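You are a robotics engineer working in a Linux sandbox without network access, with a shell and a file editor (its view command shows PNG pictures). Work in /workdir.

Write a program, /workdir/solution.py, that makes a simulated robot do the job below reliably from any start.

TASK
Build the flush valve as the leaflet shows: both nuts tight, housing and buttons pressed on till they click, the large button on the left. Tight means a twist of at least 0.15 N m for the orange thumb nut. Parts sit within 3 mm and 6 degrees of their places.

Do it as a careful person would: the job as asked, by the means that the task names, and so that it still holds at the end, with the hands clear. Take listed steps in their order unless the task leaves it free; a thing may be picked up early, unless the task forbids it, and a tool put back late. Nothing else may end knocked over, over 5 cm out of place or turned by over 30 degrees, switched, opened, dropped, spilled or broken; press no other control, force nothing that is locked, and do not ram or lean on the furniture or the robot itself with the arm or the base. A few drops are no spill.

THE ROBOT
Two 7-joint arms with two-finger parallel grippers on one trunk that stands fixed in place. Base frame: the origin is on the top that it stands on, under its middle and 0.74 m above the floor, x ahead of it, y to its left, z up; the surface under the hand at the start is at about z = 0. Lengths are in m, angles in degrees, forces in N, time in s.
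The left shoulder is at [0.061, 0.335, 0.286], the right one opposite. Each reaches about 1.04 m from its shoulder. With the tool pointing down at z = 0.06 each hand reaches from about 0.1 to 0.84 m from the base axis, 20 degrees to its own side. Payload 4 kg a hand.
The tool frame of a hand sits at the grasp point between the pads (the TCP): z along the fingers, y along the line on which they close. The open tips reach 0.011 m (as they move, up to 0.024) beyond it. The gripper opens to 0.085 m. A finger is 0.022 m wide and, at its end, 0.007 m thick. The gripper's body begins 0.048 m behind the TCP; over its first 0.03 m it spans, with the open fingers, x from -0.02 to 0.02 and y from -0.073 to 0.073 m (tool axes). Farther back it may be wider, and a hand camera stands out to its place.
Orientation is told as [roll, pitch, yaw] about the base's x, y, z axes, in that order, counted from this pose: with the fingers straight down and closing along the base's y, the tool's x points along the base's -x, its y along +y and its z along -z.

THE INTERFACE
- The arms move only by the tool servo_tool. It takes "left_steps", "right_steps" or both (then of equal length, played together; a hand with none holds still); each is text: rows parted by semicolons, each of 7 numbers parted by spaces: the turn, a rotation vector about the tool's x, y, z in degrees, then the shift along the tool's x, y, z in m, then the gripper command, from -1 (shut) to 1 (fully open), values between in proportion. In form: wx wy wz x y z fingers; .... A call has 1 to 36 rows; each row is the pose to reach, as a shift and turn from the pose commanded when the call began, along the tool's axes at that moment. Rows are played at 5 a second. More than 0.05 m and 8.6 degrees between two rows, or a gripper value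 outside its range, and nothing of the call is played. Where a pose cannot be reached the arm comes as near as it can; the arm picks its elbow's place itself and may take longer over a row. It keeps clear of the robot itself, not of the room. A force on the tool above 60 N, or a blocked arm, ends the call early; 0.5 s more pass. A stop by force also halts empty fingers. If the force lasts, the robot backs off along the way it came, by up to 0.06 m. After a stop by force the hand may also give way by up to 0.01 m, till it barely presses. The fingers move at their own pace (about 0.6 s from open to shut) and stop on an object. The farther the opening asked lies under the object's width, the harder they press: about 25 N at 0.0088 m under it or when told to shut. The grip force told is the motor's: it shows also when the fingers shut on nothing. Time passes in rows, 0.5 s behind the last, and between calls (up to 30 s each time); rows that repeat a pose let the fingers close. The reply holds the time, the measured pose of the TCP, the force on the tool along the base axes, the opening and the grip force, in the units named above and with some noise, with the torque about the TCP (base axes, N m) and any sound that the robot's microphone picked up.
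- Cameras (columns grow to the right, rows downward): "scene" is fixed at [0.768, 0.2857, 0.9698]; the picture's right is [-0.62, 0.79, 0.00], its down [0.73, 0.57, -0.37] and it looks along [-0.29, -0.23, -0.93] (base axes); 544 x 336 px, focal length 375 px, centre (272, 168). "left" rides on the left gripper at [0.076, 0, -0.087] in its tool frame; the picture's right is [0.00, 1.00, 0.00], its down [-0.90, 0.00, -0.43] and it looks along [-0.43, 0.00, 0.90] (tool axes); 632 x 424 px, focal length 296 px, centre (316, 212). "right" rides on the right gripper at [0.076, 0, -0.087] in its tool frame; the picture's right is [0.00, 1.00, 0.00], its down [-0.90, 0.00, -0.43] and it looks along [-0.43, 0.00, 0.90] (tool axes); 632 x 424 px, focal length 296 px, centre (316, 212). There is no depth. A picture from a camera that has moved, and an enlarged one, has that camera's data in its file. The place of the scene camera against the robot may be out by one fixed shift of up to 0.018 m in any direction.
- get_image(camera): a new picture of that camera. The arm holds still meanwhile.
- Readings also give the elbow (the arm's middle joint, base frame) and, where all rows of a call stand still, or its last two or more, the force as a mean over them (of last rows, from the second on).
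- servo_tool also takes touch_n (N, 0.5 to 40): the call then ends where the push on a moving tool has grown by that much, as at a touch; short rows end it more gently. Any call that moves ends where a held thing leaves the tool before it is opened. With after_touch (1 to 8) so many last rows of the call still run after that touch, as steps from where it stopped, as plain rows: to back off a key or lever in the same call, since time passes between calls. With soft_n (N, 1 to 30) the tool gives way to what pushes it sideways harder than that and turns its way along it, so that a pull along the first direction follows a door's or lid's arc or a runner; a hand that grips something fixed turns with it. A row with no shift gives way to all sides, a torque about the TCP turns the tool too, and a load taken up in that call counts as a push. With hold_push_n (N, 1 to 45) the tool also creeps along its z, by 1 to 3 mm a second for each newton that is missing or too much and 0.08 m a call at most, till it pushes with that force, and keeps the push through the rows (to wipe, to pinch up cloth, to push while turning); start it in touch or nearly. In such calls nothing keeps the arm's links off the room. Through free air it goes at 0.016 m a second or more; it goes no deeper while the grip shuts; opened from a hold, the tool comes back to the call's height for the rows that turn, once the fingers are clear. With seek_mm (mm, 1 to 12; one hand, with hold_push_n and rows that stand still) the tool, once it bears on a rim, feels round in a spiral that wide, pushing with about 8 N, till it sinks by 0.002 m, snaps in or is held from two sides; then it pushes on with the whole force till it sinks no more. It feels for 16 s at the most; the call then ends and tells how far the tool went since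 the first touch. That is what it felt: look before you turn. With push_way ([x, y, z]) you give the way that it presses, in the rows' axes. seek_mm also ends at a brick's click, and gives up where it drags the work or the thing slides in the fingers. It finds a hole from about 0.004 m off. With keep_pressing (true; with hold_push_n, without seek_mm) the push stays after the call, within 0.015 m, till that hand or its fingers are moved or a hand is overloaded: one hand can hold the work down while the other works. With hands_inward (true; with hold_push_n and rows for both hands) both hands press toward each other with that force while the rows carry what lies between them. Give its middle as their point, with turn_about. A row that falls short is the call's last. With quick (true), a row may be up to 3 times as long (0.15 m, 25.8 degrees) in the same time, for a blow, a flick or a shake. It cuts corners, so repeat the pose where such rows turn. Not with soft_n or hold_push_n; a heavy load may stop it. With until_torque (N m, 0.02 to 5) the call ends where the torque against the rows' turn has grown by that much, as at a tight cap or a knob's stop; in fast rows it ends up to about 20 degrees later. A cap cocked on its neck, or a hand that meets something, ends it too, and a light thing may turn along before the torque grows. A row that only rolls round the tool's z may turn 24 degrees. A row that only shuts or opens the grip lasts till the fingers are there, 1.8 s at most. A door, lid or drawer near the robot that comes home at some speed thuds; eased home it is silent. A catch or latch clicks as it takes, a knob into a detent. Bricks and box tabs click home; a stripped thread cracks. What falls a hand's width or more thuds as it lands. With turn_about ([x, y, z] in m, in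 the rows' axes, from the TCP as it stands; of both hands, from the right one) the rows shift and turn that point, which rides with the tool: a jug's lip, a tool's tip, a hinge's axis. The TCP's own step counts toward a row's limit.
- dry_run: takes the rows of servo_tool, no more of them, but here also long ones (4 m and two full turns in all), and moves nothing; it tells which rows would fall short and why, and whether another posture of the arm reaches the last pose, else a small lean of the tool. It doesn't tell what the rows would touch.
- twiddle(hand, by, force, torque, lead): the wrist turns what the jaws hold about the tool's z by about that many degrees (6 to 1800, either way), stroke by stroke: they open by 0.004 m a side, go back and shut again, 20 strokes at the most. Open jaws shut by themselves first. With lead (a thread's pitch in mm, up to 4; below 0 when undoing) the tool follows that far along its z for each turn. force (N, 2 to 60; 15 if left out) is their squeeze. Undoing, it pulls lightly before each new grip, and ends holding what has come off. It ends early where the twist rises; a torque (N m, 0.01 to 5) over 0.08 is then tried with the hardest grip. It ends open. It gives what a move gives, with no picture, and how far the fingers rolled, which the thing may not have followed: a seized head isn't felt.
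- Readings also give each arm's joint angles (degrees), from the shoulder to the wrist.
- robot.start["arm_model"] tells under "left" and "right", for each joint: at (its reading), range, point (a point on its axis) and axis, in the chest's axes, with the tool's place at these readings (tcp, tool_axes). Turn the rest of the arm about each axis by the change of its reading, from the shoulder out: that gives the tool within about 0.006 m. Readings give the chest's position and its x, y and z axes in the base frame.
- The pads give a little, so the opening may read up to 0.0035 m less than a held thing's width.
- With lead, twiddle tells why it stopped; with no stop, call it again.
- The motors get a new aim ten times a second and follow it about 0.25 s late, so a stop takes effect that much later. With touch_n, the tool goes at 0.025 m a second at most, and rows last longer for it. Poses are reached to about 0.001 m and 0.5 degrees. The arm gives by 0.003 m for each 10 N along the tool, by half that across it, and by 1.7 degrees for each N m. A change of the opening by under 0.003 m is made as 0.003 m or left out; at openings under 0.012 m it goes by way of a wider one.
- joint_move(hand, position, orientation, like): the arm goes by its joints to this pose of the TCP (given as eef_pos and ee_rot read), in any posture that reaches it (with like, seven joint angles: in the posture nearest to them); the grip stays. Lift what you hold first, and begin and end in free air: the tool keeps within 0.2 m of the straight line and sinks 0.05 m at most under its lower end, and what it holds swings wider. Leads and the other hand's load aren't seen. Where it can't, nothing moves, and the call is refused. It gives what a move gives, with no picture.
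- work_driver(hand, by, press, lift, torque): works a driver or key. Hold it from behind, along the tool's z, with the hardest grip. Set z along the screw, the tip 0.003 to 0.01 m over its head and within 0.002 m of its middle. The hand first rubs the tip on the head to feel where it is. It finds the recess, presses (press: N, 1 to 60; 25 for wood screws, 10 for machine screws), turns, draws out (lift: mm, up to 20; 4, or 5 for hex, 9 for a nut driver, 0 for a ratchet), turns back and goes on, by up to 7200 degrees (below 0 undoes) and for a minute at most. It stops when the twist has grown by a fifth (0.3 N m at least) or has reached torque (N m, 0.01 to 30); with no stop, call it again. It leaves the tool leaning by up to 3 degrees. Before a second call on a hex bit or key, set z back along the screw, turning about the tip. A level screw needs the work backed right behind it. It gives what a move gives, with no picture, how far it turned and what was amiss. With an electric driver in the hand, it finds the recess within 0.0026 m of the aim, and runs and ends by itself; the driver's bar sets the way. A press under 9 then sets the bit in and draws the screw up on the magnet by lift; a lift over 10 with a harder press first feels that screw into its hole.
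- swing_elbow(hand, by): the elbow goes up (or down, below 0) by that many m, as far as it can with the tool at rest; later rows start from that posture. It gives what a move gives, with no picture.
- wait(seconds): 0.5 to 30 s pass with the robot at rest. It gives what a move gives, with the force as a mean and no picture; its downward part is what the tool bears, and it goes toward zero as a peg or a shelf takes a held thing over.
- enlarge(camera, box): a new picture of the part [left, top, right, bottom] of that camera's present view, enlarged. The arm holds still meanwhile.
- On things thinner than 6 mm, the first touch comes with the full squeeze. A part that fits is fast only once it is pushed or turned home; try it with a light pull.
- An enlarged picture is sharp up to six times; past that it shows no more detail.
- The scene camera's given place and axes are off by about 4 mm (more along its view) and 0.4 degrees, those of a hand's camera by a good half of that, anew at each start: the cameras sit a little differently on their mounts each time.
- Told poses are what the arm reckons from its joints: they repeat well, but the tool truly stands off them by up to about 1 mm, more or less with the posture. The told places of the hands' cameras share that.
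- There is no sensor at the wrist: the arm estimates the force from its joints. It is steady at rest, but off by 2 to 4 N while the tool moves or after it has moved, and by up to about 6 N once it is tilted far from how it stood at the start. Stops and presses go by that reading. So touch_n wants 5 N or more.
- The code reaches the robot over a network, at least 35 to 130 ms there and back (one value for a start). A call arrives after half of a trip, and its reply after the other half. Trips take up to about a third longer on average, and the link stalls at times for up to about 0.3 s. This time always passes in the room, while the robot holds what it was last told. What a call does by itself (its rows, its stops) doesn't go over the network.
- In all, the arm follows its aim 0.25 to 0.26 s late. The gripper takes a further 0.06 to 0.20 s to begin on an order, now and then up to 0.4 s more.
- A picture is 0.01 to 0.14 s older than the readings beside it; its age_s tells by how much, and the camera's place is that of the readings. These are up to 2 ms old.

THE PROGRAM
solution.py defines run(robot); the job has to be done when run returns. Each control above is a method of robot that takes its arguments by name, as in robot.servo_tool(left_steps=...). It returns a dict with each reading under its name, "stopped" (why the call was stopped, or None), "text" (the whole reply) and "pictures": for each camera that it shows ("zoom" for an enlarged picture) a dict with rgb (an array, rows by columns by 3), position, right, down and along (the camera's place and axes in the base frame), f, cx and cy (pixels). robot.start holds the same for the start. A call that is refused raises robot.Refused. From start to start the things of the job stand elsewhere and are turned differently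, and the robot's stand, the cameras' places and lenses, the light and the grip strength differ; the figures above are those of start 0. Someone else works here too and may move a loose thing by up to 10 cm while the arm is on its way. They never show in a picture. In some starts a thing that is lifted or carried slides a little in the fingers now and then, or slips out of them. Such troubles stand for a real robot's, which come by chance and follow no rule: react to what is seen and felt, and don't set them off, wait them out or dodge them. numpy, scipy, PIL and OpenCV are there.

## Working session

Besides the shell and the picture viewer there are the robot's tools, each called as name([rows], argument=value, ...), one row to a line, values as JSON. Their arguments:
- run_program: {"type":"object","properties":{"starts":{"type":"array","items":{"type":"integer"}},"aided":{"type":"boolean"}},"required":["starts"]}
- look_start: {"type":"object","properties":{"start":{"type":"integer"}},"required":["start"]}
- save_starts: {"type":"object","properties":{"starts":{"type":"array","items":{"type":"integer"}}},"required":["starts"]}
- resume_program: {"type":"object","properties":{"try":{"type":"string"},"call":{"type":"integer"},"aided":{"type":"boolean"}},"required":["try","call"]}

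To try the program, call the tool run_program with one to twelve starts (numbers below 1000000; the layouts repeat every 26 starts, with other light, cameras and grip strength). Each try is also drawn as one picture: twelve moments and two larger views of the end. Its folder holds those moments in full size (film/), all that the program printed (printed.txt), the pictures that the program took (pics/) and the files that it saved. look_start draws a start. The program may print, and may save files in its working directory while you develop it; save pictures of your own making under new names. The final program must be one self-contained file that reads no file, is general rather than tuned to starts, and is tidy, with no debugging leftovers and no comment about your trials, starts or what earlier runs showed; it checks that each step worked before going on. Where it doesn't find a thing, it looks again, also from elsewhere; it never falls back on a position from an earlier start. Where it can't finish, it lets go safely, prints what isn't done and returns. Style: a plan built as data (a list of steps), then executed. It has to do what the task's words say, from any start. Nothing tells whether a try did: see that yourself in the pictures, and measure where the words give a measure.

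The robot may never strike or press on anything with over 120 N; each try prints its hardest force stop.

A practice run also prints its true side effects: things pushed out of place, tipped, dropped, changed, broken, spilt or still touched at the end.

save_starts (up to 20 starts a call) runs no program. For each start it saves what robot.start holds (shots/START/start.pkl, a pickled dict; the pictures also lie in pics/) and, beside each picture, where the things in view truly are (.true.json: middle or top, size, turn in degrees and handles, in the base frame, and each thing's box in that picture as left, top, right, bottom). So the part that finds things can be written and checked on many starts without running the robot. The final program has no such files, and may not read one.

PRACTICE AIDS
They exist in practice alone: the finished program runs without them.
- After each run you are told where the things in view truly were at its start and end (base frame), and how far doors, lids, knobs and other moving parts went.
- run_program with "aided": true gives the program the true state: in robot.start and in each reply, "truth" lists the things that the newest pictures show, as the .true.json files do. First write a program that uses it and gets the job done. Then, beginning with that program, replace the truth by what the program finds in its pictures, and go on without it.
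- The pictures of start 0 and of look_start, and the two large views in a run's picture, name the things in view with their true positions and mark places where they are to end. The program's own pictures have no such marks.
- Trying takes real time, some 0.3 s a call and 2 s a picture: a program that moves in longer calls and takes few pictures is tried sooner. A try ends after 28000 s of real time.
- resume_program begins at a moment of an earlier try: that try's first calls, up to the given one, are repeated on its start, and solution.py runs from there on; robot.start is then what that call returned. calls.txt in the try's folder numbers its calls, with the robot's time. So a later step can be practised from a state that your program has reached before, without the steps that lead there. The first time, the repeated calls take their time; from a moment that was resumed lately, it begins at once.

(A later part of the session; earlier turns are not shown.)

```bash
cd /workdir; cat src/p1* src/p2*
```

```text
"""Builds the flush valve as its leaflet shows.

Lengths are in millimetres and angles in degrees, except where the robot is spoken to. The parts
are found by matching the edges of their known shapes in the pictures of the hand cameras.
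"""
from contextlib import suppress
from dataclasses import dataclass
from functools import cached_property
from itertools import combinations, product

import cv2
import numpy as np
from scipy.fft import fft2, ifft2
from scipy.spatial import cKDTree
from scipy.spatial.transform import Rotation


class Setback(Exception):
    """Something did not work out; the step may be tried again."""


class ShortFall(Setback):
    """An arm did not get where it was sent."""


class Defeat(Exception):
    """The job cannot be finished."""


# ---------------------------------------------------------------- geometry

UP = np.array([0.0, 0.0, 1.0])


def norm(vectors):
    return np.linalg.norm(vectors, axis=-1)


def unit(vectors):
    return vectors / np.maximum(norm(vectors), 1e-9)[..., None]


def rotation(vector):
    return Rotation.from_rotvec(np.radians(vector)).as_matrix()


def rotation_vector(matrix):
    return np.degrees(Rotation.from_matrix(matrix).as_rotvec())


def wrapped(angle, period=360):
    return (angle + period / 2) % period - period / 2


class Pose:
    """A rigid placement: the position p, and the axes as the columns of R."""

    def __init__(self, p=(0, 0, 0), R=np.eye(3)):
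        self.p, self.R = np.array(p, float), np.array(R, float)

    def __matmul__(self, other):
        axes = self.R @ other.R
        return Pose(self.apply(other.p), 1.5 * axes - 0.5 * axes @ axes.T @ axes)   # kept orthonormal

    def inverse(self):
        return Pose(-self.p @ self.R, self.R.T)

    def apply(self, points):
        return np.asarray(points) @ self.R.T + self.p

    def local(self, points):
        return (np.asarray(points) - self.p) @ self.R

    def shifted(self, x=0, y=0, z=0):
        return Pose(self.p + (x, y, z), self.R)

    def at_height(self, z):
        return Pose((*self.p[:2], z), self.R)

    def backed(self, distance):
        return self @ Pose(UP * distance)

    def nudged(self, twist):
        """The pose after a shift along and a turn about its own axes."""
        return self @ Pose(twist[:3], rotation(twist[3:]))

    def twist_to(self, other):
        return np.concatenate([self.local(other.p), rotation_vector(self.R.T @ other.R)])

    @property
    def yaw(self):
        return np.degrees(np.arctan2(-self.R[0, 1], self.R[1, 1]))

    @property
    def tilt(self):
        return np.degrees(np.arccos(np.clip(self.R[2, 2], -1, 1)))


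def upright(p, yaw=0):
    return Pose(p, rotation(UP * yaw))


def pitched(angle):
    return Pose(R=rotation([0, angle, 0]))


def circle(centre, radius):
    """Points on a level circle, with its direction at each."""
    angles = np.linspace(0, 2 * np.pi, int(np.clip(3 * radius, 20, 60)), endpoint=False)
    outward = np.column_stack([np.cos(angles), np.sin(angles), 0 * angles])
    return np.hstack([centre + radius * outward, np.cross(UP, outward)])


def line(start, end):
    """Points on a straight line, with its direction at each."""
    way = np.subtract(end, start)
    count = int(np.clip(norm(way) / 3, 1, 30))
    shares = (np.arange(count)[:, None] + 0.5) / count
    return np.hstack([start + shares * way, np.tile(unit(way), (count, 1))])


@dataclass(frozen=True)
class Solid:
    """An upright prism: round if size is a radius, a box if it is (length, width)."""
    size: object
    low: float
    high: float
    x: float = 0
    y: float = 0
    holes: tuple = ()       # (x, radius) of each
    bevel: float = 0        # by how much its edges are eased
    cap: bool = False       # the top of a taper, whose sides show no edges

    @property
    def round(self):
        return np.isscalar(self.size)

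    def corners(self, z, inset=0):
        half = np.array(self.size) / 2 - inset
        return [np.array([self.x + a * half[0], self.y + b * half[1], z])
                for a, b in ((1, 1), (-1, 1), (-1, -1), (1, -1))]

    def outline(self, z, inset=0):
        if self.round:
            return circle((self.x, self.y, z), self.size - inset)
        corners = self.corners(z, inset)
        return np.vstack([line(corners[k - 1], corners[k]) for k in range(4)])

    @cached_property
    def rims(self):
        """The edges of its two ends."""
        ends = [self.high - self.bevel] + [self.low + self.bevel] * (not self.cap)
        holes = [circle((self.x + x, self.y, z), radius + self.bevel)
                 for z in ends for x, radius in self.holes]
        return np.vstack([self.outline(z, self.bevel) for z in ends] + holes)

    def flanks(self, eye):
        """The upright edges, as they stand out when seen from the eye."""
        if self.cap:
            return np.zeros((0, 6))
        if self.round:
            centre = np.array([self.x, self.y, self.low])
            toward = (eye - centre) * (1, 1, 0)
            cosine = min(self.size / max(norm(toward), 1e-6), 1)
            feet = [centre + self.size * (cosine * unit(toward) + side * np.sqrt(1 - cosine ** 2)
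                                          * np.cross(UP, unit(toward))) for side in (1, -1)]
        else:
            feet = self.corners(self.low)
        rise = UP * (self.high - self.low - 2 * self.bevel)
        return np.vstack([line(foot, foot + rise) for foot in feet])

    def distance(self, points):
        """How far the points lie outside the outline, seen from above; below 0 inside it."""
        flat = points[:, :2] - (self.x, self.y)
        return norm(flat) - self.size if self.round else (abs(flat) - np.array(self.size) / 2).max(1)

    def hides(self, points, eye):
        """Whether the solid stands between each of the points and the eye."""
        skin = 0.15 + self.bevel
        start = points - (self.x, self.y, (self.low + self.high) / 2)
        way = eye - points + 1e-7
        footprint = (2 * self.size,) * 2 if self.round else self.size
        half = np.array([*footprint, self.high - self.low]) / 2 - skin
        bounds = np.sort([(-half - start) / way, (half - start) / way], axis=0)
        enter, leave = np.maximum(bounds[0].max(1), 0), np.minimum(bounds[1].min(1), 1)
        start, way = start[:, :2], way[:, :2]
        if self.round:
            nearest = -(start * way).sum(1) / norm(way) ** 2
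            miss = norm(start + nearest[:, None] * way)
            chord = np.sqrt(np.maximum(half[0] ** 2 - miss ** 2, 0)) / norm(way)
            enter, leave = np.maximum(enter, nearest - chord), np.minimum(leave, nearest + chord)
        hidden = leave > enter
        for x, radius in self.holes:
            ends = [norm(start + share[:, None] * way - (x, 0)) for share in (enter, leave)]
            hidden &= np.maximum(*ends) > radius + skin
        return hidden


def ring(outer, inner, low, high, bevel=0):
    return Solid(outer, low, high, holes=((0, inner),), bevel=bevel)


# ---------------------------------------------------------------- the kit

BOARD = 10      # height of the board on which the kit is laid out
STUD = 56       # from the middle of the seat to each stud
LARGE_HOLE, SMALL_HOLE = -12.5, 16.5    # along the housing, from its middle


@dataclass(frozen=True)
class Kind:
    """A sort of part. Its solids stand on the origin; x runs along its length."""
    name: str
    solids: tuple
    colour: str = ""
    period: float = 0       # the turn after which it looks the same; 0 if it is round
    rests: float = BOARD    # height of its foot where it is laid out
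    holder: Solid = None    # in or on which it is laid out
    tilts: tuple = (0,)     # at which it can lie on a level top
    width: float = 0        # between the fingers
    tips: float = 0         # height of the fingertips over its foot
    aside: float = 0        # from its axis to the grip

    @cached_property
    def height(self):
        return max(solid.high for solid in self.solids)

    @cached_property
    def rims(self):
        return np.vstack([solid.rims for solid in self.solids])

    @cached_property
    def radius(self):
        return norm(self.rims[:, :2]).max()

    @property
    def reversible(self):
        return len(self.solids) == 1


SEAT = Kind("valve seat", (
    Solid((170, 110), 0, 13.2, bevel=0.6),
    Solid(34.2, 13.2, 39, bevel=0.3),
    ring(16.2, 13.3, 39, 45.3, 0.2),
    *(solid for x in (-STUD, STUD) for solid in (
        Solid(7.2, 31, 88, x, bevel=0.3), Solid(4, 88, 176.5, x), Solid(3, 176.5, 178, x, cap=True))),
), period=180)
BENCH = Kind("free table and board", (Solid((440, 900), -1, 0, x=60), Solid((280, 660), 0, BOARD)))
SEAL = Kind("seal", (ring(26, 17, 0, 7, 0.4),), "red", rests=BOARD + 8, holder=Solid(26, 0, 8),
            width=12.5, tips=2.5, aside=19.5)
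TUBE = Kind("overflow tube", (
    Solid(14.5, 21, 143.5), Solid(12.7, 143.5, 149, holes=((0, 11.5),), cap=True),
    Solid(25.8, 17, 21, bevel=0.3), Solid(12.5, 0, 17, bevel=0.3),
), "grey", holder=Solid(17.5, 0, 15), tilts=(0, 95), width=29, tips=115)
BLUE_FLOAT = Kind("large float", (ring(27, 15.25, 0, 30, 0.3),), "blue", tilts=(0, 90), width=54, tips=11)
GREEN_FLOAT = Kind("small float", (ring(22, 15.25, 0, 24, 0.3),), "green", tilts=(0, 90), width=44, tips=6)
BRIDGE_PLATE = Solid((136, 44), 0, 8, holes=((-STUD, 4.8), (0, 15.3), (STUD, 4.8)))
RAILS = Solid((80, 30), 0, 8)
GUIDE_BRIDGE = Kind("guide bridge", (BRIDGE_PLATE,), "yellow", period=180, rests=BOARD + 8,
                    holder=RAILS, width=44, tips=-5)
TOP_BRIDGE = Kind("top bridge", (BRIDGE_PLATE, ring(19, 15.4, 8, 24, 0.3)), "black", period=180,
                  rests=BOARD + 8, holder=RAILS, tilts=(0, 175), width=44, tips=-5)
SLEEVE = Kind("spacer sleeve", (ring(9, 4.6, 0, 60, 0.3),), "white", holder=Solid(13.5, 0, 14),
              tilts=(0, 90), width=18, tips=36)
NUT = Kind("thumb nut", (ring(12.95, 3.95, 4, 16, 0.1), ring(8, 3.95, 0, 4, 0.1)), "orange",
           tilts=(0, 90, 180), width=27, tips=3)
HOUSING = Kind("button housing", (
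    Solid((60, 46), 18, 28, holes=((LARGE_HOLE, 12.7), (SMALL_HOLE, 9.2))), Solid(22, 0, 18),
), "white", period=360, tilts=(0, 66, 180), width=46, tips=10)
LARGE_BUTTON = Kind("large button", (Solid(12, 0, 20.4), Solid(10.5, 20.4, 22, cap=True)),
                    tilts=(0, 90, 180), width=24, tips=10)
SMALL_BUTTON = Kind("small button", (Solid(8.5, 0, 20.4), Solid(7, 20.4, 22, cap=True)),
                    tilts=(0, 90, 180), width=17, tips=10)


@dataclass(eq=False)
class Thing:
    kind: Kind
    pose: Pose

    @property
    def middle(self):
        return self.pose.apply(UP * self.kind.height / 2)

    @property
    def hull(self):
        return self.pose.apply(self.kind.rims[:, :3])

    @property
    def bottom(self):
        return self.hull[:, 2].min()

    def moved(self, frame, twist):
        """The thing after a shift along and a turn about the axes of this frame."""
        return Thing(self.kind, frame.nudged(twist) @ frame.inverse() @ self.pose)

    def flipped(self):
        return Thing(self.kind, self.pose.backed(self.kind.height) @ pitched(180))

    def edges(self, eye):
        """Points on its edges as they would stand out from the eye, and the edges' directions."""
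        eye = self.pose.local(eye)
        edges = np.vstack([self.kind.rims, *(solid.flanks(eye) for solid in self.kind.solids)])
        return self.pose.apply(edges[:, :3]), edges[:, 3:] @ self.pose.R.T

    def hides(self, points, eye):
        points, eye = self.pose.local(points), self.pose.local(eye)
        return np.any([solid.hides(points, eye) for solid in self.kind.solids], axis=0)


def fingertip(opening):
    """How far the fingertips reach beyond the TCP; the fingers swing on links."""
    return np.sqrt(57.15 ** 2 - (opening / 2 - 5.4) ** 2) - 32.5


def gripper(opening):
    """The hand as it points down with its TCP at the origin; it closes along y."""
    tip, half = -fingertip(opening), opening / 2
    fingers = [Solid((width, outer - inner), tip + low, high, y=side * (outer + inner) / 2)
               for side in (-1, 1)
               for width, inner, outer, low, high in (
                   (22, half, half + 7.5, 0, 48), (22, half, half + 13, 7, 48),
                   (40, half + 2, min(half + 36, 73), 37, 48))]
    return Kind("hand", (*fingers, Solid((40, 146), 48, 105), Solid(38, 78, 200)))


CAMERA = Kind("camera", (Solid((36, 26), 84, 200, -83), Solid((40, 26), 102, 200, -52),
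                         Solid((26, 26), 86, 200, 43), Solid((42, 92), 135, 200, -60)))
LENS = np.array([-76, 0, 87])


def crowding(pose, opening, things, wanted=14):
    """How far the hand, coming along its axis to this pose, falls short of the wanted gap."""
    points = pose.local(np.vstack([thing.hull for thing in things]))
    gaps = [np.maximum(solid.distance(points), solid.low - points[:, 2]).min()
            for solid in gripper(opening).solids + CAMERA.solids]
    return (np.maximum(wanted - np.array(gaps), 0) ** 3).sum() ** (1 / 3)
```

```bash
cd /workdir; cat src/p3* src/p4*
```

```text
# ---------------------------------------------------------------- matching shapes to pictures

class View:
    """A picture with its camera's place, and the hand and load that hide some of it."""

    def __init__(self, picture, mount, hand, load=None):
        axes = np.column_stack([picture[key] for key in ("right", "down", "along")])
        self.told = Pose(1000 * np.array(picture["position"]), Rotation.from_matrix(axes).as_matrix())
        self.pose, self.hand, self.load = self.told @ mount, hand, load
        self.f, self.centre = picture["f"], np.array([picture["cx"], picture["cy"]]) - 0.5
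        self.rgb = cv2.GaussianBlur(picture["rgb"].astype(np.float32), (0, 0), 0.8)
        self.size = np.array(self.rgb.shape[1::-1])
        self.tones = 16 * np.sqrt(self.rgb + 4)
        self.grain = max(0.4, np.median(norm(self.tones[::3, 2::3] - self.tones[::3, :-2:3])) / 2)

    @cached_property
    def field(self):
        return edge_field(self.tones, self.grain)

    @cached_property
    def open_view(self):
        """For every fourth pixel, 1 where the hand leaves the view free."""
        pixels = np.mgrid[:self.size[1]:4, :self.size[0]:4][::-1].transpose(1, 2, 0)
        rays = np.dstack([(pixels - self.centre) / self.f, np.ones(pixels.shape[:2])])
        shown = self.shows(self.pose.apply(300 * rays))
        return cv2.erode(np.float32(shown), np.ones((5, 5)), borderValue=0)

    def project(self, points):
        seen = self.pose.local(points)
        return self.f * seen[..., :2] / np.maximum(seen[..., 2:], 1) + self.centre

    def slopes(self, points):
        """The pixels by which each point moves for a millimetre along each base axis."""
        seen = self.pose.local(points)
        rows = self.pose.R.T[:2] - (seen[..., :2] / seen[..., 2:])[..., None] * self.pose.R[:, 2]
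        return rows * (self.f / seen[..., 2])[..., None, None]

    def shows(self, points, things=()):
        pixels = self.project(points)
        shown = ((pixels > 3) & (pixels < self.size - 4)).all(-1)
        for thing in filter(None, (self.hand, self.load, *things)):
            shown[shown] = ~thing.hides(points[shown], self.pose.p)
        return shown


def sample(image, pixels):
    pixels = np.clip(pixels, -1e4, 1e4).astype(np.float32)
    return cv2.remap(image, pixels[..., 0], pixels[..., 1], cv2.INTER_LINEAR,
                     borderMode=cv2.BORDER_REPLICATE)


def edge_field(tones, grain):
    """How clear an edge is at each pixel, as a vector at twice the angle of its normal."""
    down, right = np.gradient(tones, axis=(0, 1))
    xx, yy, xy = (cv2.GaussianBlur(term.sum(-1), (0, 0), 0.7)
                  for term in (right * right, down * down, right * down))
    return np.dstack([xx - yy, 2 * xy]) / (xx + yy + (4 * grain) ** 2)[..., None]


def doubled(ways):
    """Directions in the form that edge_field gives them."""
    x, y = ways.T[:2]
    return np.column_stack([x * x - y * y, 2 * x * y])


class Edges:
    """The points on a thing's edges that a view ought to show."""

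    def __init__(self, thing, view, others=()):
        points, ways = thing.edges(view.pose.p)
        shown = view.shows(points, (thing, *others))
        shown &= abs((ways * unit(points - view.pose.p)).sum(1)) < 0.97
        self.view, self.points, self.count = view, points[shown], int(shown.sum())
        slopes = view.slopes(self.points)
        self.along = unit(np.einsum("nij,nj->ni", slopes, ways[shown]))
        self.across = self.along[:, ::-1] * (1, -1)
        self.gradient = np.einsum("ni,nij->nj", self.across, slopes)
        self.scale = norm(self.gradient)

    def motion(self, frame):
        """By how many pixels each edge moves sideways as its point is nudged in this frame."""
        moment = np.radians(np.cross(self.points - frame.p, self.gradient))
        return np.hstack([self.gradient @ frame.R, moment @ frame.R])

    def match(self, reach):
        """For each point, the pixels to the likeliest edge within reach, and how clear that is."""
        reach = np.maximum(reach * self.scale, 1.0)[:, None]
        span = min(np.ceil(2 * reach.max()) + 2, 40)
        steps = np.arange(-span, span + 0.1, 0.5)
        scan = self.view.project(self.points)[:, None] + steps[:, None] * self.across[:, None]
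        profile = np.mean([sample(self.view.tones, scan + k * self.along[:, None])
                           for k in (-2, -1, 0, 1, 2)], axis=0)
        rise = norm(profile[:, 2:] - profile[:, :-2]) / self.view.grain
        before, peak, after, steps = rise[:, :-2], rise[:, 1:-1], rise[:, 2:], steps[2:-2]
        merit = (peak >= np.maximum(before, after)) * peak / (peak + 12)
        best = np.arange(self.count), (merit * np.exp(-0.5 * (steps / reach) ** 2)).argmax(1)
        before, peak, after = before[best], peak[best], after[best]
        nudge = 0.25 * (before - after) / np.minimum(before - 2 * peak + after, -1e-6)
        return steps[best[1]] + np.clip(nudge, -0.5, 0.5), peak ** 4 / (peak ** 4 + 2.5 ** 4)

    def equations(self, reach):
        """The offsets with their weights and with the spread that a true match has."""
        offsets, clear = self.match(reach)
        spread = np.hypot(0.35, 0.2 * self.scale)
        return offsets, clear / spread ** 2 / max(1, self.count / 30), np.maximum(
            spread, 0.5 * reach * self.scale)


def edges_of(thing, views, others=()):
    return [edges for edges in (Edges(thing, view, others) for view in views) if edges.count >= 8]


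def robust_step(motions, equations, drift, slack):
    """The least-squares step that heeds only edges which agree, held back by a prior."""
    offsets, weights, spread = map(np.concatenate, zip(*equations))
    motions, firmness = np.vstack(motions), 1 / np.maximum(slack, 1e-3) ** 2
    step = np.zeros(len(slack))
    for _ in range(5):
        trust = weights / (1 + ((offsets - motions @ step) / (2 * spread)) ** 2) ** 2
        step = np.linalg.solve(motions.T * trust @ motions + np.diag(firmness),
                               motions.T * trust @ offsets - firmness * drift)
    return step


REACHES = (1.2, 0.9, 0.6, 0.45, 0.35)


def refine(thing, views, slack, others=(), frame=None):
    """The thing moved until its edges lie on those seen; slack is how freely, along each axis."""
    frame, twist, fitted = frame or thing.pose, np.zeros(6), thing
    for reach in REACHES:
        sights = edges_of(fitted, views, others)
        if sights:
            twist += robust_step([edges.motion(frame.nudged(twist)) for edges in sights],
                                 [edges.equations(reach) for edges in sights], twist, np.array(slack))
            fitted = thing.moved(frame, twist)
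    return fitted


def search(thing, views, spans, others=(), frame=None):
    """The thing at the best of a grid of poses that reaches this far along each axis."""
    frame, sights = frame or thing.pose, edges_of(thing, views, others)
    if not sights:
        return thing
    points = frame.local(np.vstack([edges.points for edges in sights]))
    levers = [np.radians(norm(np.delete(points, axis, 1)).mean()) for axis in range(3)]
    lengths, pitch = np.array(spans) * [1, 1, 1, *levers], 0.7
    while np.prod(counts := 2 * np.ceil(lengths / pitch).astype(int) + 1) > 10000:
        pitch *= 1.1
    twists = np.array(list(product(*(np.linspace(-span, span, count) for span, count in zip(spans, counts)))))
    turns, scores = frame.R @ rotation(twists[:, 3:]), 0
    for edges in sights:
        few = slice(None, None, 1 + edges.count // 150)
        points = frame.local(edges.points[few]) @ turns.swapaxes(1, 2) + frame.apply(twists[:, None, :3])
        field = cv2.GaussianBlur(edges.view.field, (0, 0), 0.35 * pitch * edges.scale.mean())
        scores += (sample(field, edges.view.project(points)) * doubled(edges.across[few])).sum((1, 2))
    return thing.moved(frame, twists[np.argmax(scores)])


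def support(thing, views, others=()):
    """The share of the thing's edges that the views bear out."""
    shares = []
    for edges in edges_of(thing, views, others):
        offsets, _ = edges.match(0.5)
        pixels = edges.view.project(edges.points) + offsets[:, None] * edges.across
        clear = (sample(edges.view.field, pixels[None])[0] * doubled(edges.across)).sum(1)
        shares += list(np.maximum(clear, 0) * (abs(offsets) < np.hypot(0.8, 0.5 * edges.scale)))
    return np.sum(shares) / max(len(shares), 25)


def rough_mount(thing, views):
    """The camera's shift on its mount, from where each view by itself puts the thing."""
    rows = [np.hstack([-view.told.R, np.eye(3)[:, :2]]) for view in views]
    seen = [search(thing, [view], (9, 9, 14, 0, 0, 0)).pose.p - thing.pose.p for view in views]
    shifts = np.linalg.lstsq(np.vstack([*rows, 0.1 * np.eye(5)]), np.r_[np.ravel(seen), [0] * 5],
                             rcond=None)[0]
    thing.pose = thing.pose.shifted(*shifts[3:])
    return Pose(shifts[:3])


def calibrate(things, views, mount):
    """How the camera sits on its mount, from several views of things of known height."""
    slack = np.array([3, 3, 6, 0.3, 0.3, 0.3] + [5, 5, 0, 0, 0, 3] * len(things))
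    for reach in (2, 1.5) + REACHES:
        motions, equations = [], []
        for view in views:
            view.pose = view.told @ mount
        for k, thing in enumerate(things):
            for edges in edges_of(thing, views, [other for other in things if other is not thing]):
                motion = np.zeros((edges.count, len(slack)))
                motion[:, :6] = -edges.motion(edges.view.pose)
                motion[:, 6 * k + 6:6 * k + 12] = edges.motion(thing.pose)
                motions.append(motion)
                equations.append(edges.equations(reach))
        drift = np.pad(Pose().twist_to(mount), (0, 6 * len(things)))
        steps = robust_step(motions, equations, drift, slack).reshape(-1, 6)
        mount = mount.nudged(steps[0])
        for thing, step in zip(things, steps[1:]):
            thing.pose = thing.pose.nudged(step)
    return mount


# ---------------------------------------------------------------- finding the parts

HUES = {"red": (-15, 15), "orange": (15, 39), "yellow": (39, 72), "green": (98, 165),
        "blue": (190, 245)}
SHADES = {"black": (0, 0.85), "grey": (0.3, 1.4), "white": (0.9, np.inf)}
CELL = 1.5
SQUARE = np.mgrid[-240:240:CELL, -240:240:CELL].transpose(1, 2, 0)


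def colour_at(points, views, things):
    seen = [sample(view.rgb, view.project(points)[None])[0][view.shows(points, things)]
            for view in views]
    return np.median(np.vstack(seen), axis=0) if sum(map(len, seen)) else np.full(3, 128.0)


def surface_colour(thing, views, others):
    solid = thing.kind.solids[0]
    skin = np.vstack([solid.outline(solid.low, 2.5), solid.outline(solid.high, 2.5),
                      solid.outline((solid.low + solid.high) / 2)])
    return colour_at(thing.pose.apply(skin[:, :3]), views, (thing, *others))


def has_hue(thing, views, others):
    """Whether the thing's surface shows the hue of its kind; chrome may mirror any."""
    colour = surface_colour(thing, views, others)
    hue, saturation, _ = cv2.cvtColor(np.float32([[colour]]), cv2.COLOR_RGB2HSV)[0, 0]
    if thing.kind.colour not in HUES:
        return saturation < 0.5 or not thing.kind.colour
    low, high = HUES[thing.kind.colour]
    return saturation > 0.24 and (hue - low) % 360 < high - low


def has_shade(thing, views, others):
    """Whether the thing is as light or dark against the board around it as its kind is."""
    low, high = SHADES.get(thing.kind.colour, (0, np.inf))
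    around = circle((*thing.middle[:2], BOARD), thing.kind.radius + 12)[:, :3]
    board = colour_at(around, views, (thing, *others)).mean()
    return low * board < surface_colour(thing, views, others).mean() < high * board


def is_there(thing, views, others, enough=0.45):
    return support(thing, views, others) > enough and has_hue(thing, views, others)


def is_apart(thing, others):
    """Whether the thing's middle lies clear of the other things."""
    for other in others:
        point = other.pose.local(thing.middle[None])
        if any(solid.distance(point)[0] < 4 and solid.low - 2 < point[0, 2] < solid.high + 2
               for solid in other.kind.solids):
            return False
    return True


def resting(kind, tilt, yaw):
    """A thing that rests on the origin."""
    thing = Thing(kind, upright((0, 0, 0), yaw) @ pitched(tilt))
    return Thing(kind, thing.pose.shifted(*-thing.middle[:2], -thing.bottom if tilt else 0))


def stencils(thing):
    """The spectra of the thing's level edges as seen from above, for its chief heights."""
    eye = thing.middle + 200 * UP
    points, ways = thing.edges(eye)
    shown = ~thing.hides(points, eye) & (abs(ways[:, 2]) < 0.6)
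    points, ways = points[shown], unit(ways[shown, :2])
    layers = np.rint(points[:, 2] / 6)
    for layer in sorted(set(layers), key=lambda layer: -(layers == layer).sum())[:3]:
        own, stencil = layers == layer, np.zeros(SQUARE.shape[:2], np.complex64)
        np.add.at(stencil, tuple(np.rint(points[own, :2].T / CELL).astype(int)),
                  doubled(ways[own]) @ (1, -1j) / len(points))
        yield points[own, 2].mean(), fft2(stencil).conj()


class Overview:
    """What several views show of the square of the table around a point."""

    def __init__(self, views, centre):
        self.views, self.grid, self.spectra = views, SQUARE + centre[:2], {}

    def spectrum(self, height):
        """Of the edges that the views agree on at about this height, seen from above."""
        height = 2 * round(height / 2)
        if height not in self.spectra:
            points = np.dstack([self.grid, np.full(SQUARE.shape[:2], height)])
            total, weight = 0, 0.3
            for view in self.views:
                pixels = view.project(points)
                free = sample(view.open_view, pixels / 4)[..., None]
                total += free * edge_field(sample(view.tones, pixels), 1.5 * view.grain)
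                weight += free
            field = cv2.GaussianBlur(total / weight, (0, 0), 0.6)
            self.spectra[height] = fft2(np.complex64(field @ (1, 1j)))
        return self.spectra[height]

    def tops(self, things):
        """For each height at which one of the things has a level top, where that lies."""
        points, tops = np.pad(self.grid.reshape(-1, 2), ((0, 0), (0, 1))), {}
        for thing in things:
            for solid in thing.kind.solids[:2]:
                over = solid.distance(thing.pose.local(points)).reshape(SQUARE.shape[:2]) < 0
                level = round(thing.pose.p[2] + solid.high)
                tops[level] = tops.get(level, False) | over
        return {level: over for level, over in tops.items() if over.any()}

    def guesses(self, kind, tops, tilt=0, count=30):
        """The things of this kind and tilt, resting on one of these tops, that match best."""
        span = kind.period if tilt in (0, 180) else 360
        yaws = np.arange(0, span or 1, 200 / norm(resting(kind, tilt, 0).hull[:, :2]).max())
        best, choice = np.zeros(SQUARE.shape[:2]), np.zeros(SQUARE.shape)
        for yaw in yaws:
            layers = list(stencils(resting(kind, tilt, yaw)))
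            for level, over in tops.items():
                score = over * ifft2(sum(self.spectrum(level + z) * stencil for z, stencil in layers)).real
                choice[score > best] = yaw, level
                best = np.maximum(best, score)
        peaks = np.argwhere((best >= cv2.dilate(best, np.ones((13, 13)))) & (best > 0))
        for i, j in peaks[np.argsort(-best[tuple(peaks.T)])[:count]]:
            yaw, level = choice[i, j]
            yield Thing(kind, resting(kind, tilt, yaw).pose.shifted(*self.grid[i, j], level))

    def likely(self, kind, tops, others, tilt=0):
        """The few best guesses that stand apart from the other things and have the right colour."""
        return [thing for thing in self.guesses(kind, tops, tilt)
                if is_apart(thing, others) and has_hue(thing, self.views, others)
                and has_shade(thing, self.views, others)][:4]

    def ranked(self, things, others):
        """Those of the things that the views bear out: the best first, and none twice."""
        ranked = []
        for thing in sorted(things, key=lambda thing: 0.1 * (thing.bottom > 2 * BOARD)
                            - support(thing, self.views, others)):
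            if is_apart(thing, [*others, *ranked]) and is_there(thing, self.views, others, 0.3):
                ranked.append(thing)
        return ranked

    def standing(self, kind, others=()):
        """The matches for a part that stands as it was laid out."""
        return self.ranked([locate(thing, self.views, others)
                            for thing in self.likely(kind, {kind.rests: True}, others)], others)

    def strays(self, kind, bench, others):
        """The matches for a part that may lie in any way, on the bench or on the other things."""
        tops = self.tops([bench, *others])
        return self.ranked([locate(thing, self.views, others) for tilt in kind.tilts
                            for thing in self.likely(kind, tops, others, tilt)], others)


def locate(thing, views, others=(), span=3):
    """The thing fitted to the views by sliding it over what it rests on, within the span."""
    frame, turns = Pose(thing.middle), bool(thing.kind.period or thing.pose.tilt > 4)
    if span:
        thing = search(thing, views, (span, span, 0, 0, 0, turns * min(1.5 * span, 15)), others, frame)
    return refine(thing, views, (3, 3, 0, 0, 0, 2 * turns), others, frame)


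def polish(thing, views, others):
    """The thing fitted to the views, free to rise and to tilt."""
    spans = np.array([6, 6, 8, 16, 16, 10 * bool(thing.kind.period)])
    for share in (1, 0.35):
        thing = search(thing, views, share * spans, others, Pose(thing.middle, thing.pose.R))
    return refine(thing, views, 0.3 * spans, others, Pose(thing.middle, thing.pose.R))


def steadied(part):
    """The part without the slight tilt and the slight height over its rest that a fit leaves."""
    kind, pose = part.kind, part.pose
    if pose.tilt < 4:
        z = next((level for level in (0, BOARD, kind.rests) if abs(level - pose.p[2]) < 2.5), pose.p[2])
        return Thing(kind, upright((*part.middle[:2], z), pose.yaw if kind.period else 0))
    if kind.period:
        return part
    return Thing(kind, upright(pose.p, np.degrees(np.arctan2(pose.R[1, 2], pose.R[0, 2])))
                 @ pitched(pose.tilt))
```

```bash
cd /workdir; cat dev/build.sh dev/debug.py dev/inject.py dev/sub.py; ls runs/027_start62; grep -n -i "housing" runs/027_start62/log.txt | head -40
```

```text
cd /workdir; cat src/p[1-7]_*.py > solution.py; [ "$1" = final ] || cat dev/debug.py >> solution.py; (cd /tmp; python3 -c "import sys; sys.path.insert(0,'/workdir'); import solution"; rm -rf /workdir/__pycache__); wc -l solution.py


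# ---- development log (not part of the final program)
import time as _time, pickle as _pickle
np.set_printoptions(precision=1, suppress=True, linewidth=200)
_LOG = open('log.txt', 'w'); _ALL = open('all.txt', 'w'); _S = {'seat': True, 't': 0, 'n': 0, 'truth': []}; _REC = []
def log(*a): print(f"{_S['t']:.0f} #{_S['n']}", *a, file=_LOG, flush=True)
_KEY = {'valve seat': 'valve seat', 'seal': 'seal', 'overflow tube': 'overflow', 'large float': 'blue', 'small float': 'green', 'guide bridge': 'yellow', 'top bridge': 'black top', 'spacer sleeve': 'sleeve', 'thumb nut': 'nut', 'button housing': 'housing', 'large button': 'large chrome', 'small button': 'small chrome'}
def _err(t):
    if t is None: return 'NONE'
    c = [u for u in _S['truth'] if _KEY[t.kind.name] in u['name']]
    if not c: return f'at {t.pose.p} tilt {t.pose.tilt:.1f}'
    u = min(c, key=lambda u: norm(np.array(u['centre']) * 1e3 - t.middle))
    return f"at {t.pose.p} tilt {t.pose.tilt:.1f} err {t.middle - np.array(u['centre']) * 1e3} truetilt {u['tilt']}"
class _Robot:
    def __init__(s, r): s.r = r; s.start = r.start; s.Refused = r.Refused
    def __getattr__(s, n):
        def f(**k):
            r = getattr(s.r, n)(**k); _S['n'] += 1; _S['t'] = r.get('time', _S['t'])
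            if 'pictures' in r and r['pictures']: _S['truth'] = r.get('truth', [])
            side = k.get('hand') or ('left' if 'left_steps' in k else 'right')
            opt = {a: b for a, b in k.items() if 'steps' not in a}
            if n in ('servo_tool', 'twiddle') and (opt or r['stopped'] or r.get('heard')):
                extra = {a: b for a, b in r.items() if a not in ('text', 'truth', 'pictures', 'time') and not a.startswith(('left', 'right', 'chest', 'stopped'))}
                log('    ', n, *opt.values(), np.array(r[side + '_eef_pos']) * 1e3, 'F', np.array(r[side + '_wrist_force']), (r['stopped'] or '').split(': ')[-1][:30], extra or '', r['text'][-160:].replace('\n', ' ') if 'seek_mm' in k else '')
            if n in ('servo_tool', 'twiddle'): print(_S['n'], side, k.get(side + '_steps', '').split(';')[-1], np.array(r[side + '_eef_pos']) * 1e3, np.array(r[side + '_ee_rot']), 'F', np.array(r[side + '_wrist_force']), f"w {r[side + '_grip_width'] * 1e3:.1f}", r['stopped'] or '', r.get('heard') or '', file=_ALL, flush=True)
            return r
        return f
def _wrap(owner, name, after):
    g = owner.__dict__[name] if isinstance(owner, type) else owner[name]
    st = isinstance(g, staticmethod); g = g.__func__ if st else g
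    def f(*a, **k):
        try: r = g(*a, **k)
        except Exception as e:
            log('  !', name, repr(e)); raise
        after(r, *a, **k); return r
    if isinstance(owner, type): setattr(owner, name, staticmethod(f) if st else f)
    else: owner[name] = f
def _look(v, h, *a):
    _REC.append(dict(n=_S['n'], hand=h.name, pose=(h.pose.p, h.pose.R), w=h.opening, mount=(h.mount.p, h.mount.R), load=h.load and (h.load.kind.name, h.load.pose.p, h.load.pose.R), truth=_S['truth'],
                     things=[(t.kind.name if t.kind.name != 'holder' else next(k.name for k in (SEAL, TUBE, GUIDE_BRIDGE, SLEEVE) if k.holder is t.kind.solids[0]) + '/h', t.pose.p, t.pose.R) for t in (_S['job'].things if _S['job'].seat else [])]))
    _pickle.dump(_REC, open('rec.pkl', 'wb'))
_wrap(Hand, 'look', _look)
_wrap(Job, '__init__', lambda r, j, *a: _S.update(job=j))
_wrap(globals(), 'is_there', lambda r, t, v, o, e=0: _S['seat'] and log('    see', t.kind.name, r, f'{support(t, v, o):.2f}', _err(t)))
_wrap(Job, 'survey', lambda r, j, h: log('SURVEY', h.name, Pose().twist_to(h.mount), j.seat.pose.p, len(j.loose)))
_wrap(Job, 'follow_seat', lambda r, j, v: log('    seat', r, f'{support(j.seat, v, without(j.things, j.seat)):.2f}', j.seat.pose.p, f'{j.seat.pose.yaw:.2f}'))
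def _true(k, near):
    c = [u for u in _S['truth'] if _KEY[k.name] in u['name']]
    return min(c, key=lambda u: norm(np.array(u['centre']) * 1e3 - near)) if c else None
def _regard(r, j, h, v):
    u = _true(h.load.kind, h.held.middle); g = _S['grip'].middle
    log('  load', h.load.kind.name, 'moved', h.load.middle - g, f'{h.load.pose.tilt:.1f}', 'true', u and h.pose.local(np.array(u['centre']) * 1e3) - g, u and u['tilt'], f'w {h.opening:.1f}')
_wrap(Job, 'regard_load', _regard)
_wrap(globals(), 'as_gripped', lambda r, h, p: _S.update(grip=r) or log('  grip', p.kind.name, f'yaw {h.pose.yaw:.0f}', h.pose.local(p.pose.p)))
_wrap(Job, 'line_up', lambda r, j, h, s: log('  lined', f'yaw {h.pose.yaw:.0f}', j.place(s, 0).p[:2], 'off', (h.held.pose.p - j.place(s, 0).p)[:2]))
_wrap(Hand, 'lower', lambda r, h, z, t: log('  lower', h.load.kind.name, f'to {z:.1f} got {h.height:.1f}'))
_wrap(Job, 'examine', lambda r, j, h, g, *a: log('  examine', g[0].kind.name, _err(r)))
_wrap(Job, 'hunt', lambda r, j, k, n: log('HUNTED', k.name, _err(r)))
_wrap(Job, 'lay_down', lambda r, j, h: log('LAID at', h.pose.p))
_wrap(Job, 'take_hold', lambda *a: None)
_wrap(Job, 'choose_grip', lambda r, j, h, p, o: log('  chose', r.p, f'yaw {r.yaw % 360:.0f} tilt {r.tilt:.0f} lean {(r.inverse() @ p.pose).tilt:.0f} crowd {crowding(r, o, j.things):.1f}'))
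_wrap(Job, 'inspect', lambda r, j, h, s: log('  inspect', s.kind.name, r and j.place(s, s.home).twist_to(r.pose)))
_wrap(Job, 'fit', lambda r, j, h, p, s: log('DONE', s.kind.name))
_run = run
def run(robot):
    _run(_Robot(robot))

# ---- practice harness: opens the fingers mid-carry to exercise the recovery
_rng = np.random.default_rng()
_play, _line_up, _carry = Hand.play, Job.line_up, Job.carry_out
def _carry_out(j, step):
    _S['drop'] = _rng.random() < 0.55; _carry(j, step)
def _lu(j, h, step):
    if _S['drop']:
        _S['drop'] = False; _S['left'] = _rng.uniform(30, 200 + norm((h.pose.p - j.place(step, 0).p)[:2]))
    try: _line_up(j, h, step)
    finally: _S['left'] = None
def _pl(h, poses, **o):
    if _S.get('left') is not None and h.load and not o:
        at = h.aim.p
        for k, p in enumerate(poses):
            _S['left'] -= norm(p.p - at); at = p.p
            if _S['left'] < 0:
                _S['left'] = None; key = f'{h.name}_steps'; k = max(k - 1, 0)
                first = h.rows(poses[:k])[key]; h.asked = min(h.opening + 14, 85); poses = poses[:k + 3]
                r = h.robot.servo_tool(**{key: ';'.join(filter(None, (first, h.rows(poses[k:])[key])))})
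                h.read(r); h.aim = poses[-1] if not r['stopped'] else h.pose
                log('DROP', h.load.kind.name, h.pose.p); h.load = None
                raise Setback('dropped for practice')
    return _play(h, poses, **o)
Hand.play, Job.line_up, Job.carry_out = _pl, _lu, _carry_out
def sub(f,*pairs):
    p=f if '/' in f else [x for x in __import__('glob').glob(f'/workdir/src/{f}*.py')][0]
    s=open(p).read()
    for a,b in pairs:
        assert a in s,(f,a)
        s=s.replace(a,b)
    open(p,'w').write(s)
all.txt
calls.txt
film
film.png
log.txt
pics
printed.txt
rec.pkl
solution.py
9:34 #17     see button housing True 0.76 at [380.7 164.8  10. ] tilt 0.0 err [ 0.7 -0.2 -0. ] truetilt 0
10:34 #17     see button housing False 0.21 at [477.8 224.1  10. ] tilt 0.0 err [97.8 59.1 -0. ] truetilt 0
11:34 #17     see button housing False 0.20 at [474.8 139.7  10. ] tilt 0.0 err [ 94.8 -25.3   0. ] truetilt 0
12:34 #17     see button housing False 0.16 at [488.4 151.1  10. ] tilt 0.0 err [108.4 -13.9  -0. ] truetilt 0
410:1006 #433     see button housing True 0.86 at [380.7 165.2  10. ] tilt 0.0 err [ 0.7  0.2 -0. ] truetilt 0
411:1009 #436     see button housing True 0.86 at [380.5 164.8  10. ] tilt 0.0 err [ 0.5 -0.2 -0. ] truetilt 0
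413:1012 #439     see button housing True 0.86 at [380.6 164.6  10. ] tilt 0.0 err [ 0.6 -0.4 -0. ] truetilt 0
414:1013 #440   grip button housing yaw -90 [  0.4   0.  -32.2]
415:1015 #442   load button housing moved [0.1 0.5 0.3] 0.1 true [-0.7  0.2  1. ] 0 w 46.1
417:1021 #448   load button housing moved [0.  0.3 0.2] 0.1 true [0.4 0.3 0.4] 0 w 46.1
420:1024 #450   lower button housing to 171.0 got 170.6
424:1075 #453   ! fit Setback('the button housing does not click')
425:1084 #460     see button housing True 0.82 at [460.9  14.5 175.2] tilt 0.3 err [0.8 0.5 0.2] truetilt 0
426:1084 #460     see button housing True 0.82 at [460.9  14.5 175.2] tilt 0.4 err [0.8 0.5 0.2] truetilt 0
427:1084 #460     see button housing True 0.82 at [460.9  14.5 175.2] tilt 0.4 err [0.8 0.5 0.2] truetilt 0
428:1084 #460   examine button housing at [460.9  14.5 175.2] tilt 0.3 err [0.8 0.5 0.2] truetilt 0
429:1084 #460   inspect button housing [-0.4 -0.   1.2 -0.3  0.  -0. ]
431:1090 #462     see button housing True 0.86 at [460.7  14.2 175.2] tilt 0.0 err [0.7 0.2 0.2] truetilt 0
432:1092 #465     see button housing True 0.86 at [460.7  14.  175.2] tilt 0.0 err [0.7 0.  0.2] truetilt 0
434:1095 #468     see button housing True 0.84 at [460.8  14.5 175.2] tilt 0.0 err [0.8 0.5 0.2] truetilt 0
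435:1097 #469   grip button housing yaw -90 [ -0.4   0.8 -31. ]
439:1148 #472   ! fit Setback('the button housing does not click')
440:1156 #479     see button housing True 0.83 at [461.6  14.4 175.3] tilt 0.6 err [0.5 0.4 0.3] truetilt 0
441:1156 #479     see button housing True 0.83 at [461.7  14.4 175.3] tilt 0.6 err [0.5 0.4 0.3] truetilt 0
442:1156 #479     see button housing True 0.83 at [461.7  14.4 175.3] tilt 0.6 err [0.5 0.4 0.3] truetilt 0
443:1156 #479   examine button housing at [461.6  14.4 175.3] tilt 0.6 err [0.5 0.4 0.3] truetilt 0
444:1156 #479   inspect button housing [-0.4 -0.8  1.3 -0.6  0.  -1.4]
446:1163 #481     see button housing True 0.89 at [461.3  14.2 175.3] tilt 0.0 err [0.3 0.2 0.3] truetilt 0
447:1165 #484     see button housing True 0.87 at [461.1  14.4 175.3] tilt 0.0 err [0.1 0.4 0.3] truetilt 0
449:1168 #487     see button housing True 0.86 at [461.4  14.3 175.3] tilt 0.0 err [0.4 0.3 0.3] truetilt 0
450:1170 #488   grip button housing yaw -91 [ -0.2   0.1 -31.9]
454:1221 #491   ! fit Setback('the button housing does not click')
455:1230 #498     see button housing True 0.85 at [462.1  15.  175.4] tilt 0.5 err [1.  0.  0.4] truetilt 0
456:1230 #498     see button housing True 0.84 at [462.1  15.  175.4] tilt 0.6 err [1.  0.  0.4] truetilt 0
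457:1230 #498     see button housing True 0.84 at [462.1  15.  175.4] tilt 0.6 err [1.  0.  0.4] truetilt 0
458:1230 #498   examine button housing at [462.1  15.  175.4] tilt 0.5 err [1.  0.  0.4] truetilt 0
459:1230 #498   inspect button housing [ 0.2 -1.3  1.4 -0.5  0.1 -3.1]
461:1236 #500     see button housing True 0.89 at [461.6  14.8 175.4] tilt 0.0 err [ 0.6 -0.2  0.4] truetilt 0
462:1239 #503     see button housing True 0.86 at [461.7  15.3 175.4] tilt 0.0 err [0.7 0.3 0.4] truetilt 0
464:1241 #506     see button housing True 0.87 at [461.7  15.2 175.4] tilt 0.0 err [0.7 0.2 0.4] truetilt 0
```

```bash
cd /workdir; sed -n 408,440p runs/027_start62/log.txt; grep -E "^(44[0-9]|45[0-4]) " runs/027_start62/all.txt; grep -h -A8 "lower button housing" runs/025_start61/log.txt runs/02[34]*/log.txt | head -80
```

```text
1003 #431 DONE thumb nut
1003 #431   chose [380.6 164.8  41.9] yaw 270 tilt 0 lean 0 crowd 0.0
1006 #433     see button housing True 0.86 at [380.7 165.2  10. ] tilt 0.0 err [ 0.7  0.2 -0. ] truetilt 0
1009 #436     see button housing True 0.86 at [380.5 164.8  10. ] tilt 0.0 err [ 0.5 -0.2 -0. ] truetilt 0
1012 #438      servo_tool 10 [380.7 165.1  42. ] F [ 0.3  0.8 -2.5]   
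1012 #439     see button housing True 0.86 at [380.6 164.6  10. ] tilt 0.0 err [ 0.6 -0.4 -0. ] truetilt 0
1013 #440   grip button housing yaw -90 [  0.4   0.  -32.2]
1015 #442   load button housing moved [0.1 0.5 0.3] 0.1 true [-0.7  0.2  1. ] 0 w 46.1
1019 #445     seat True 0.94 [460.5  14.7  10. ] 90.04
1021 #448   load button housing moved [0.  0.3 0.2] 0.1 true [0.4 0.3 0.4] 0 w 46.1
1022 #449   lined yaw -90 [460.8  14.8] off [-0.2 -0.3]
1024 #450      servo_tool 7 [461.1  14.9 212.6] F [ 1.6 -0.5 -1.3]   
1024 #450   lower button housing to 171.0 got 170.6
1041 #451      servo_tool 16 2 [461.5  14.4 207.1] F [-3.4  3.6  7.5]  {'the left tool went since the first touch': [0.0005, -0.0005, 0.0]}  since the first touch: [0.0005, -0.0005, 0.0] chest position: [-0.0001, -0.0001, 0.2858] chest axes: [[1.0, 0.0, 0.0001], [0.0, 1.0, 0.0], [-0.0001, 0.0, 1.0]]
1058 #452      servo_tool 22 2 [458.8  15.1 207.1] F [ 7.8 -0.4  3.7]  {'the left tool went since the first touch': [-0.0026, 0.0007, 0.0001]} nce the first touch: [-0.0026, 0.0007, 0.0001] chest position: [-0.0001, -0.0001, 0.2858] chest axes: [[1.0, 0.0, 0.0001], [0.0, 1.0, 0.0], [-0.0001, 0.0, 1.0]]
1075 #453      servo_tool 28 2 [458.6  15.3 207. ] F [ 8.5 -1.6  3. ]  {'the left tool went since the first touch': [-0.0002, 0.0002, 0.0]}  since the first touch: [-0.0002, 0.0002, 0.0] chest position: [-0.0001, -0.0001, 0.2858] chest axes: [[1.0, 0.0, 0.0001], [0.0, 1.0, 0.0], [-0.0001, 0.0, 1.0]]
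1075 #453   ! fit Setback('the button housing does not click')
1084 #460     see button housing True 0.82 at [460.9  14.5 175.2] tilt 0.3 err [0.8 0.5 0.2] truetilt 0
1084 #460     see button housing True 0.82 at [460.9  14.5 175.2] tilt 0.4 err [0.8 0.5 0.2] truetilt 0
1084 #460     see button housing True 0.82 at [460.9  14.5 175.2] tilt 0.4 err [0.8 0.5 0.2] truetilt 0
1084 #460   examine button housing at [460.9  14.5 175.2] tilt 0.3 err [0.8 0.5 0.2] truetilt 0
1084 #460   inspect button housing [-0.4 -0.   1.2 -0.3  0.  -0. ]
1084 #460   chose [460.8  14.5 207. ] yaw 270 tilt 0 lean 0 crowd 2.7
1090 #462     see button housing True 0.86 at [460.7  14.2 175.2] tilt 0.0 err [0.7 0.2 0.2] truetilt 0
1092 #465     see button housing True 0.86 at [460.7  14.  175.2] tilt 0.0 err [0.7 0.  0.2] truetilt 0
1095 #467      servo_tool 10 [460.1  13.8 206.2] F [ 1.4 -1.3 -3.3]   
1095 #468     see button housing True 0.84 at [460.8  14.5 175.2] tilt 0.0 err [0.8 0.5 0.2] truetilt 0
1097 #469   grip button housing yaw -90 [ -0.4   0.8 -31. ]
1114 #470      servo_tool 16 2 [460.9  13.6 206. ] F [-2.1  3.4  7.5]  {'the left tool went since the first touch': [0.0005, -0.0002, -0.0001]} ce the first touch: [0.0005, -0.0002, -0.0001] chest position: [-0.0001, -0.0001, 0.2858] chest axes: [[1.0, 0.0, 0.0002], [0.0, 1.0, 0.0], [-0.0002, 0.0, 1.0]]
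1131 #471      servo_tool 22 2 [461.2  13.8 206. ] F [-3.6  0.3  7.6]  {'the left tool went since the first touch': [0.0003, 0.0003, 0.0]} t since the first touch: [0.0003, 0.0003, 0.0] chest position: [-0.0001, -0.0001, 0.2858] chest axes: [[1.0, 0.0, 0.0002], [0.0, 1.0, 0.0], [-0.0002, 0.0, 1.0]]
1148 #472      servo_tool 28 2 [461.5  13.7 205.8] F [-3.6  1.9  6.5]  {'the left tool went since the first touch': [0.0004, -0.0002, 0.0]}  since the first touch: [0.0004, -0.0002, 0.0] chest position: [-0.0001, -0.0001, 0.2858] chest axes: [[1.0, 0.0, 0.0002], [0.0, 1.0, 0.0], [-0.0002, 0.0, 1.0]]
1148 #472   ! fit Setback('the button housing does not click')
1156 #479     see button housing True 0.83 at [461.6  14.4 175.3] tilt 0.6 err [0.5 0.4 0.3] truetilt 0
440 left -0.00000 0.00000 -0.00000 -0.00000 0.00000 -0.00000 -1.00000 [380.6 165.2  42.2] [ -0.1   0.  -90. ] F [ 0.3  0.6 -2.4] w 46.1  
441 left -0.00000 -0.00000 0.00000 -0.00000 -0.00000 -0.02504 -1.00000 [380.8 164.7  66.2] [ -0.1   0.  -90. ] F [-0.1  0.8 -1.8] w 46.1  
443 left 0.00000 -0.00000 0.00000 -0.00000 -0.00018 -0.17505 -1.00000 [380.  165.3 241.5] [  0.    0.1 -90. ] F [ 1.  -1.  -3.2] w 46.1  
444 left -0.04332 -0.02505 -0.14069 -0.22610 0.07975 -0.00025 -1.00000 [459.9 -61.5 242.1] [  0.   0. -90.] F [ 1.   0.1 -2.6] w 46.1  
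446 left 0.00001 0.07300 -0.07336 0.07601 -0.00029 0.00006 -1.00000 [459.3  15.5 242.2] [  0.   0. -90.] F [ 0.9 -1.  -0.9] w 46.1  
447 left 0.00002 0.01825 -0.04180 -0.00017 0.00010 0.00203 -1.00000 [459.7  14.8 239.8] [ -0.1   0.1 -90. ] F [ 0.6 -1.1 -1.5] w 46.1  
449 left -0.02517 0.06466 0.05257 0.00038 0.00084 0.01486 -1.00000 [460.3  14.9 225.5] [  0.    0.1 -90. ] F [ 1.1 -0.8 -2.1] w 46.1  
450 left -0.00000 0.00000 0.00000 -0.00003 -0.00000 0.01212 -1.00000 [461.1  14.9 212.6] [ -0.1   0.1 -90. ] F [ 1.6 -0.5 -1.3] w 46.1  
451 left -0.00000 0.00000 -0.00000 -0.00000 0.00000 -0.00000 -1.00000 [461.5  14.4 207.1] [  0.    0.3 -90.8] F [-3.4  3.6  7.5] w 46.1  
452 left -0.00000 0.00000 -0.00000 -0.00000 0.00000 -0.00000 -1.00000 [458.8  15.1 207.1] [  0.8  -0.1 -91.3] F [ 7.8 -0.4  3.7] w 46.1  
453 left -0.00000 0.00000 -0.00000 -0.00000 0.00000 -0.00000 -1.00000 [458.6  15.3 207. ] [  0.7  -0.1 -89.8] F [ 8.5 -1.6  3. ] w 46.1  
454 left -0.00000 0.00000 -0.00000 -0.00000 0.00000 -0.00000 0.24941 [458.8  15.3 207. ] [  0.8  -0.1 -89.7] F [ 1.8 -0.3 -2.9] w 53.2  
821 #337   lower button housing to 171.0 got 170.9
822 #338      servo_tool 6 [460.5  65.6 207.2] F [0.3 2.1 3.3]   
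822 #338   lower button housing to 164.0 got 164.7
824 #339      servo_tool 16 [460.1  65.5 205.9] F [-2.7  4.2 16.9]  {'heard': 'snap'} 
834 #347     see button housing True 0.82 at [459.9  64.9 173.4] tilt 0.2 err [-0.2 -0.1 -0.6] truetilt 0
834 #347     see button housing True 0.82 at [459.9  64.9 173.4] tilt 0.2 err [-0.2 -0.1 -0.6] truetilt 0
834 #347     see button housing True 0.82 at [459.9  64.9 173.4] tilt 0.2 err [-0.2 -0.1 -0.6] truetilt 0
834 #347   examine button housing at [459.9  64.9 173.4] tilt 0.2 err [-0.2 -0.1 -0.6] truetilt 0
834 #347   inspect button housing [-0.3 -0.3 -0.6 -0.2 -0.  -0.1]
834 #347 DONE button housing
834 #347   chose [374.8 292.8  44.3] yaw 180 tilt 0 lean 0 crowd 0.0
```

```bash
cd /workdir; grep -n "def press" -A22 dev/src_v1/p7* | head -80; sed -n 445,456p runs/027_start62/calls.txt | cut -c1-400
```

```text
300:    def press_on(self, hand, step):
301-        for force in (14, 14):
302-            if not hand.clicked:
303-                hand.lower(step.home - 6, force)
304-        if not hand.clicked:
305-            raise Setback(f"the {step.kind.name} does not click")
306-
307-    # ------------------------------------------------------------ running the plan
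308-
309-    def next_part(self, step, near):
310-        """The part for this step: the one already on its way home, or a loose one."""
311-        if near is not None:
312-            place = self.place(step, step.home).p
313-            if norm((near - place)[:2]) < 40 and (part := self.inspect(self.hand_for(near), step)):
314-                return part
315-            return self.hunt(step.kind, near)
316-        return min((thing for thing in self.loose if thing.kind is step.kind), default=None,
317-                   key=lambda thing: norm(thing.pose.p - self.seat.pose.p)
318-                   ) or self.hunt(step.kind, self.seat.pose.p)
319-
320-    def is_home(self, part, step):
321-        return (self.off_axis(part, step) < 2.8 and part.pose.tilt < 5
322-                and -4 < part.pose.p[2] - BOARD - step.home < 2)
445 1018.8 s enlarge
446 1020.0 s servo_tool
447 1020.8 s servo_tool
448 1020.8 s enlarge
449 1022.2 s servo_tool
450 1023.6 s servo_tool
451 1041.2 s servo_tool
452 1058.0 s servo_tool
453 1074.8 s servo_tool
454 1076.2 s servo_tool
455 1077.4 s servo_tool
456 1078.2 s servo_tool
```

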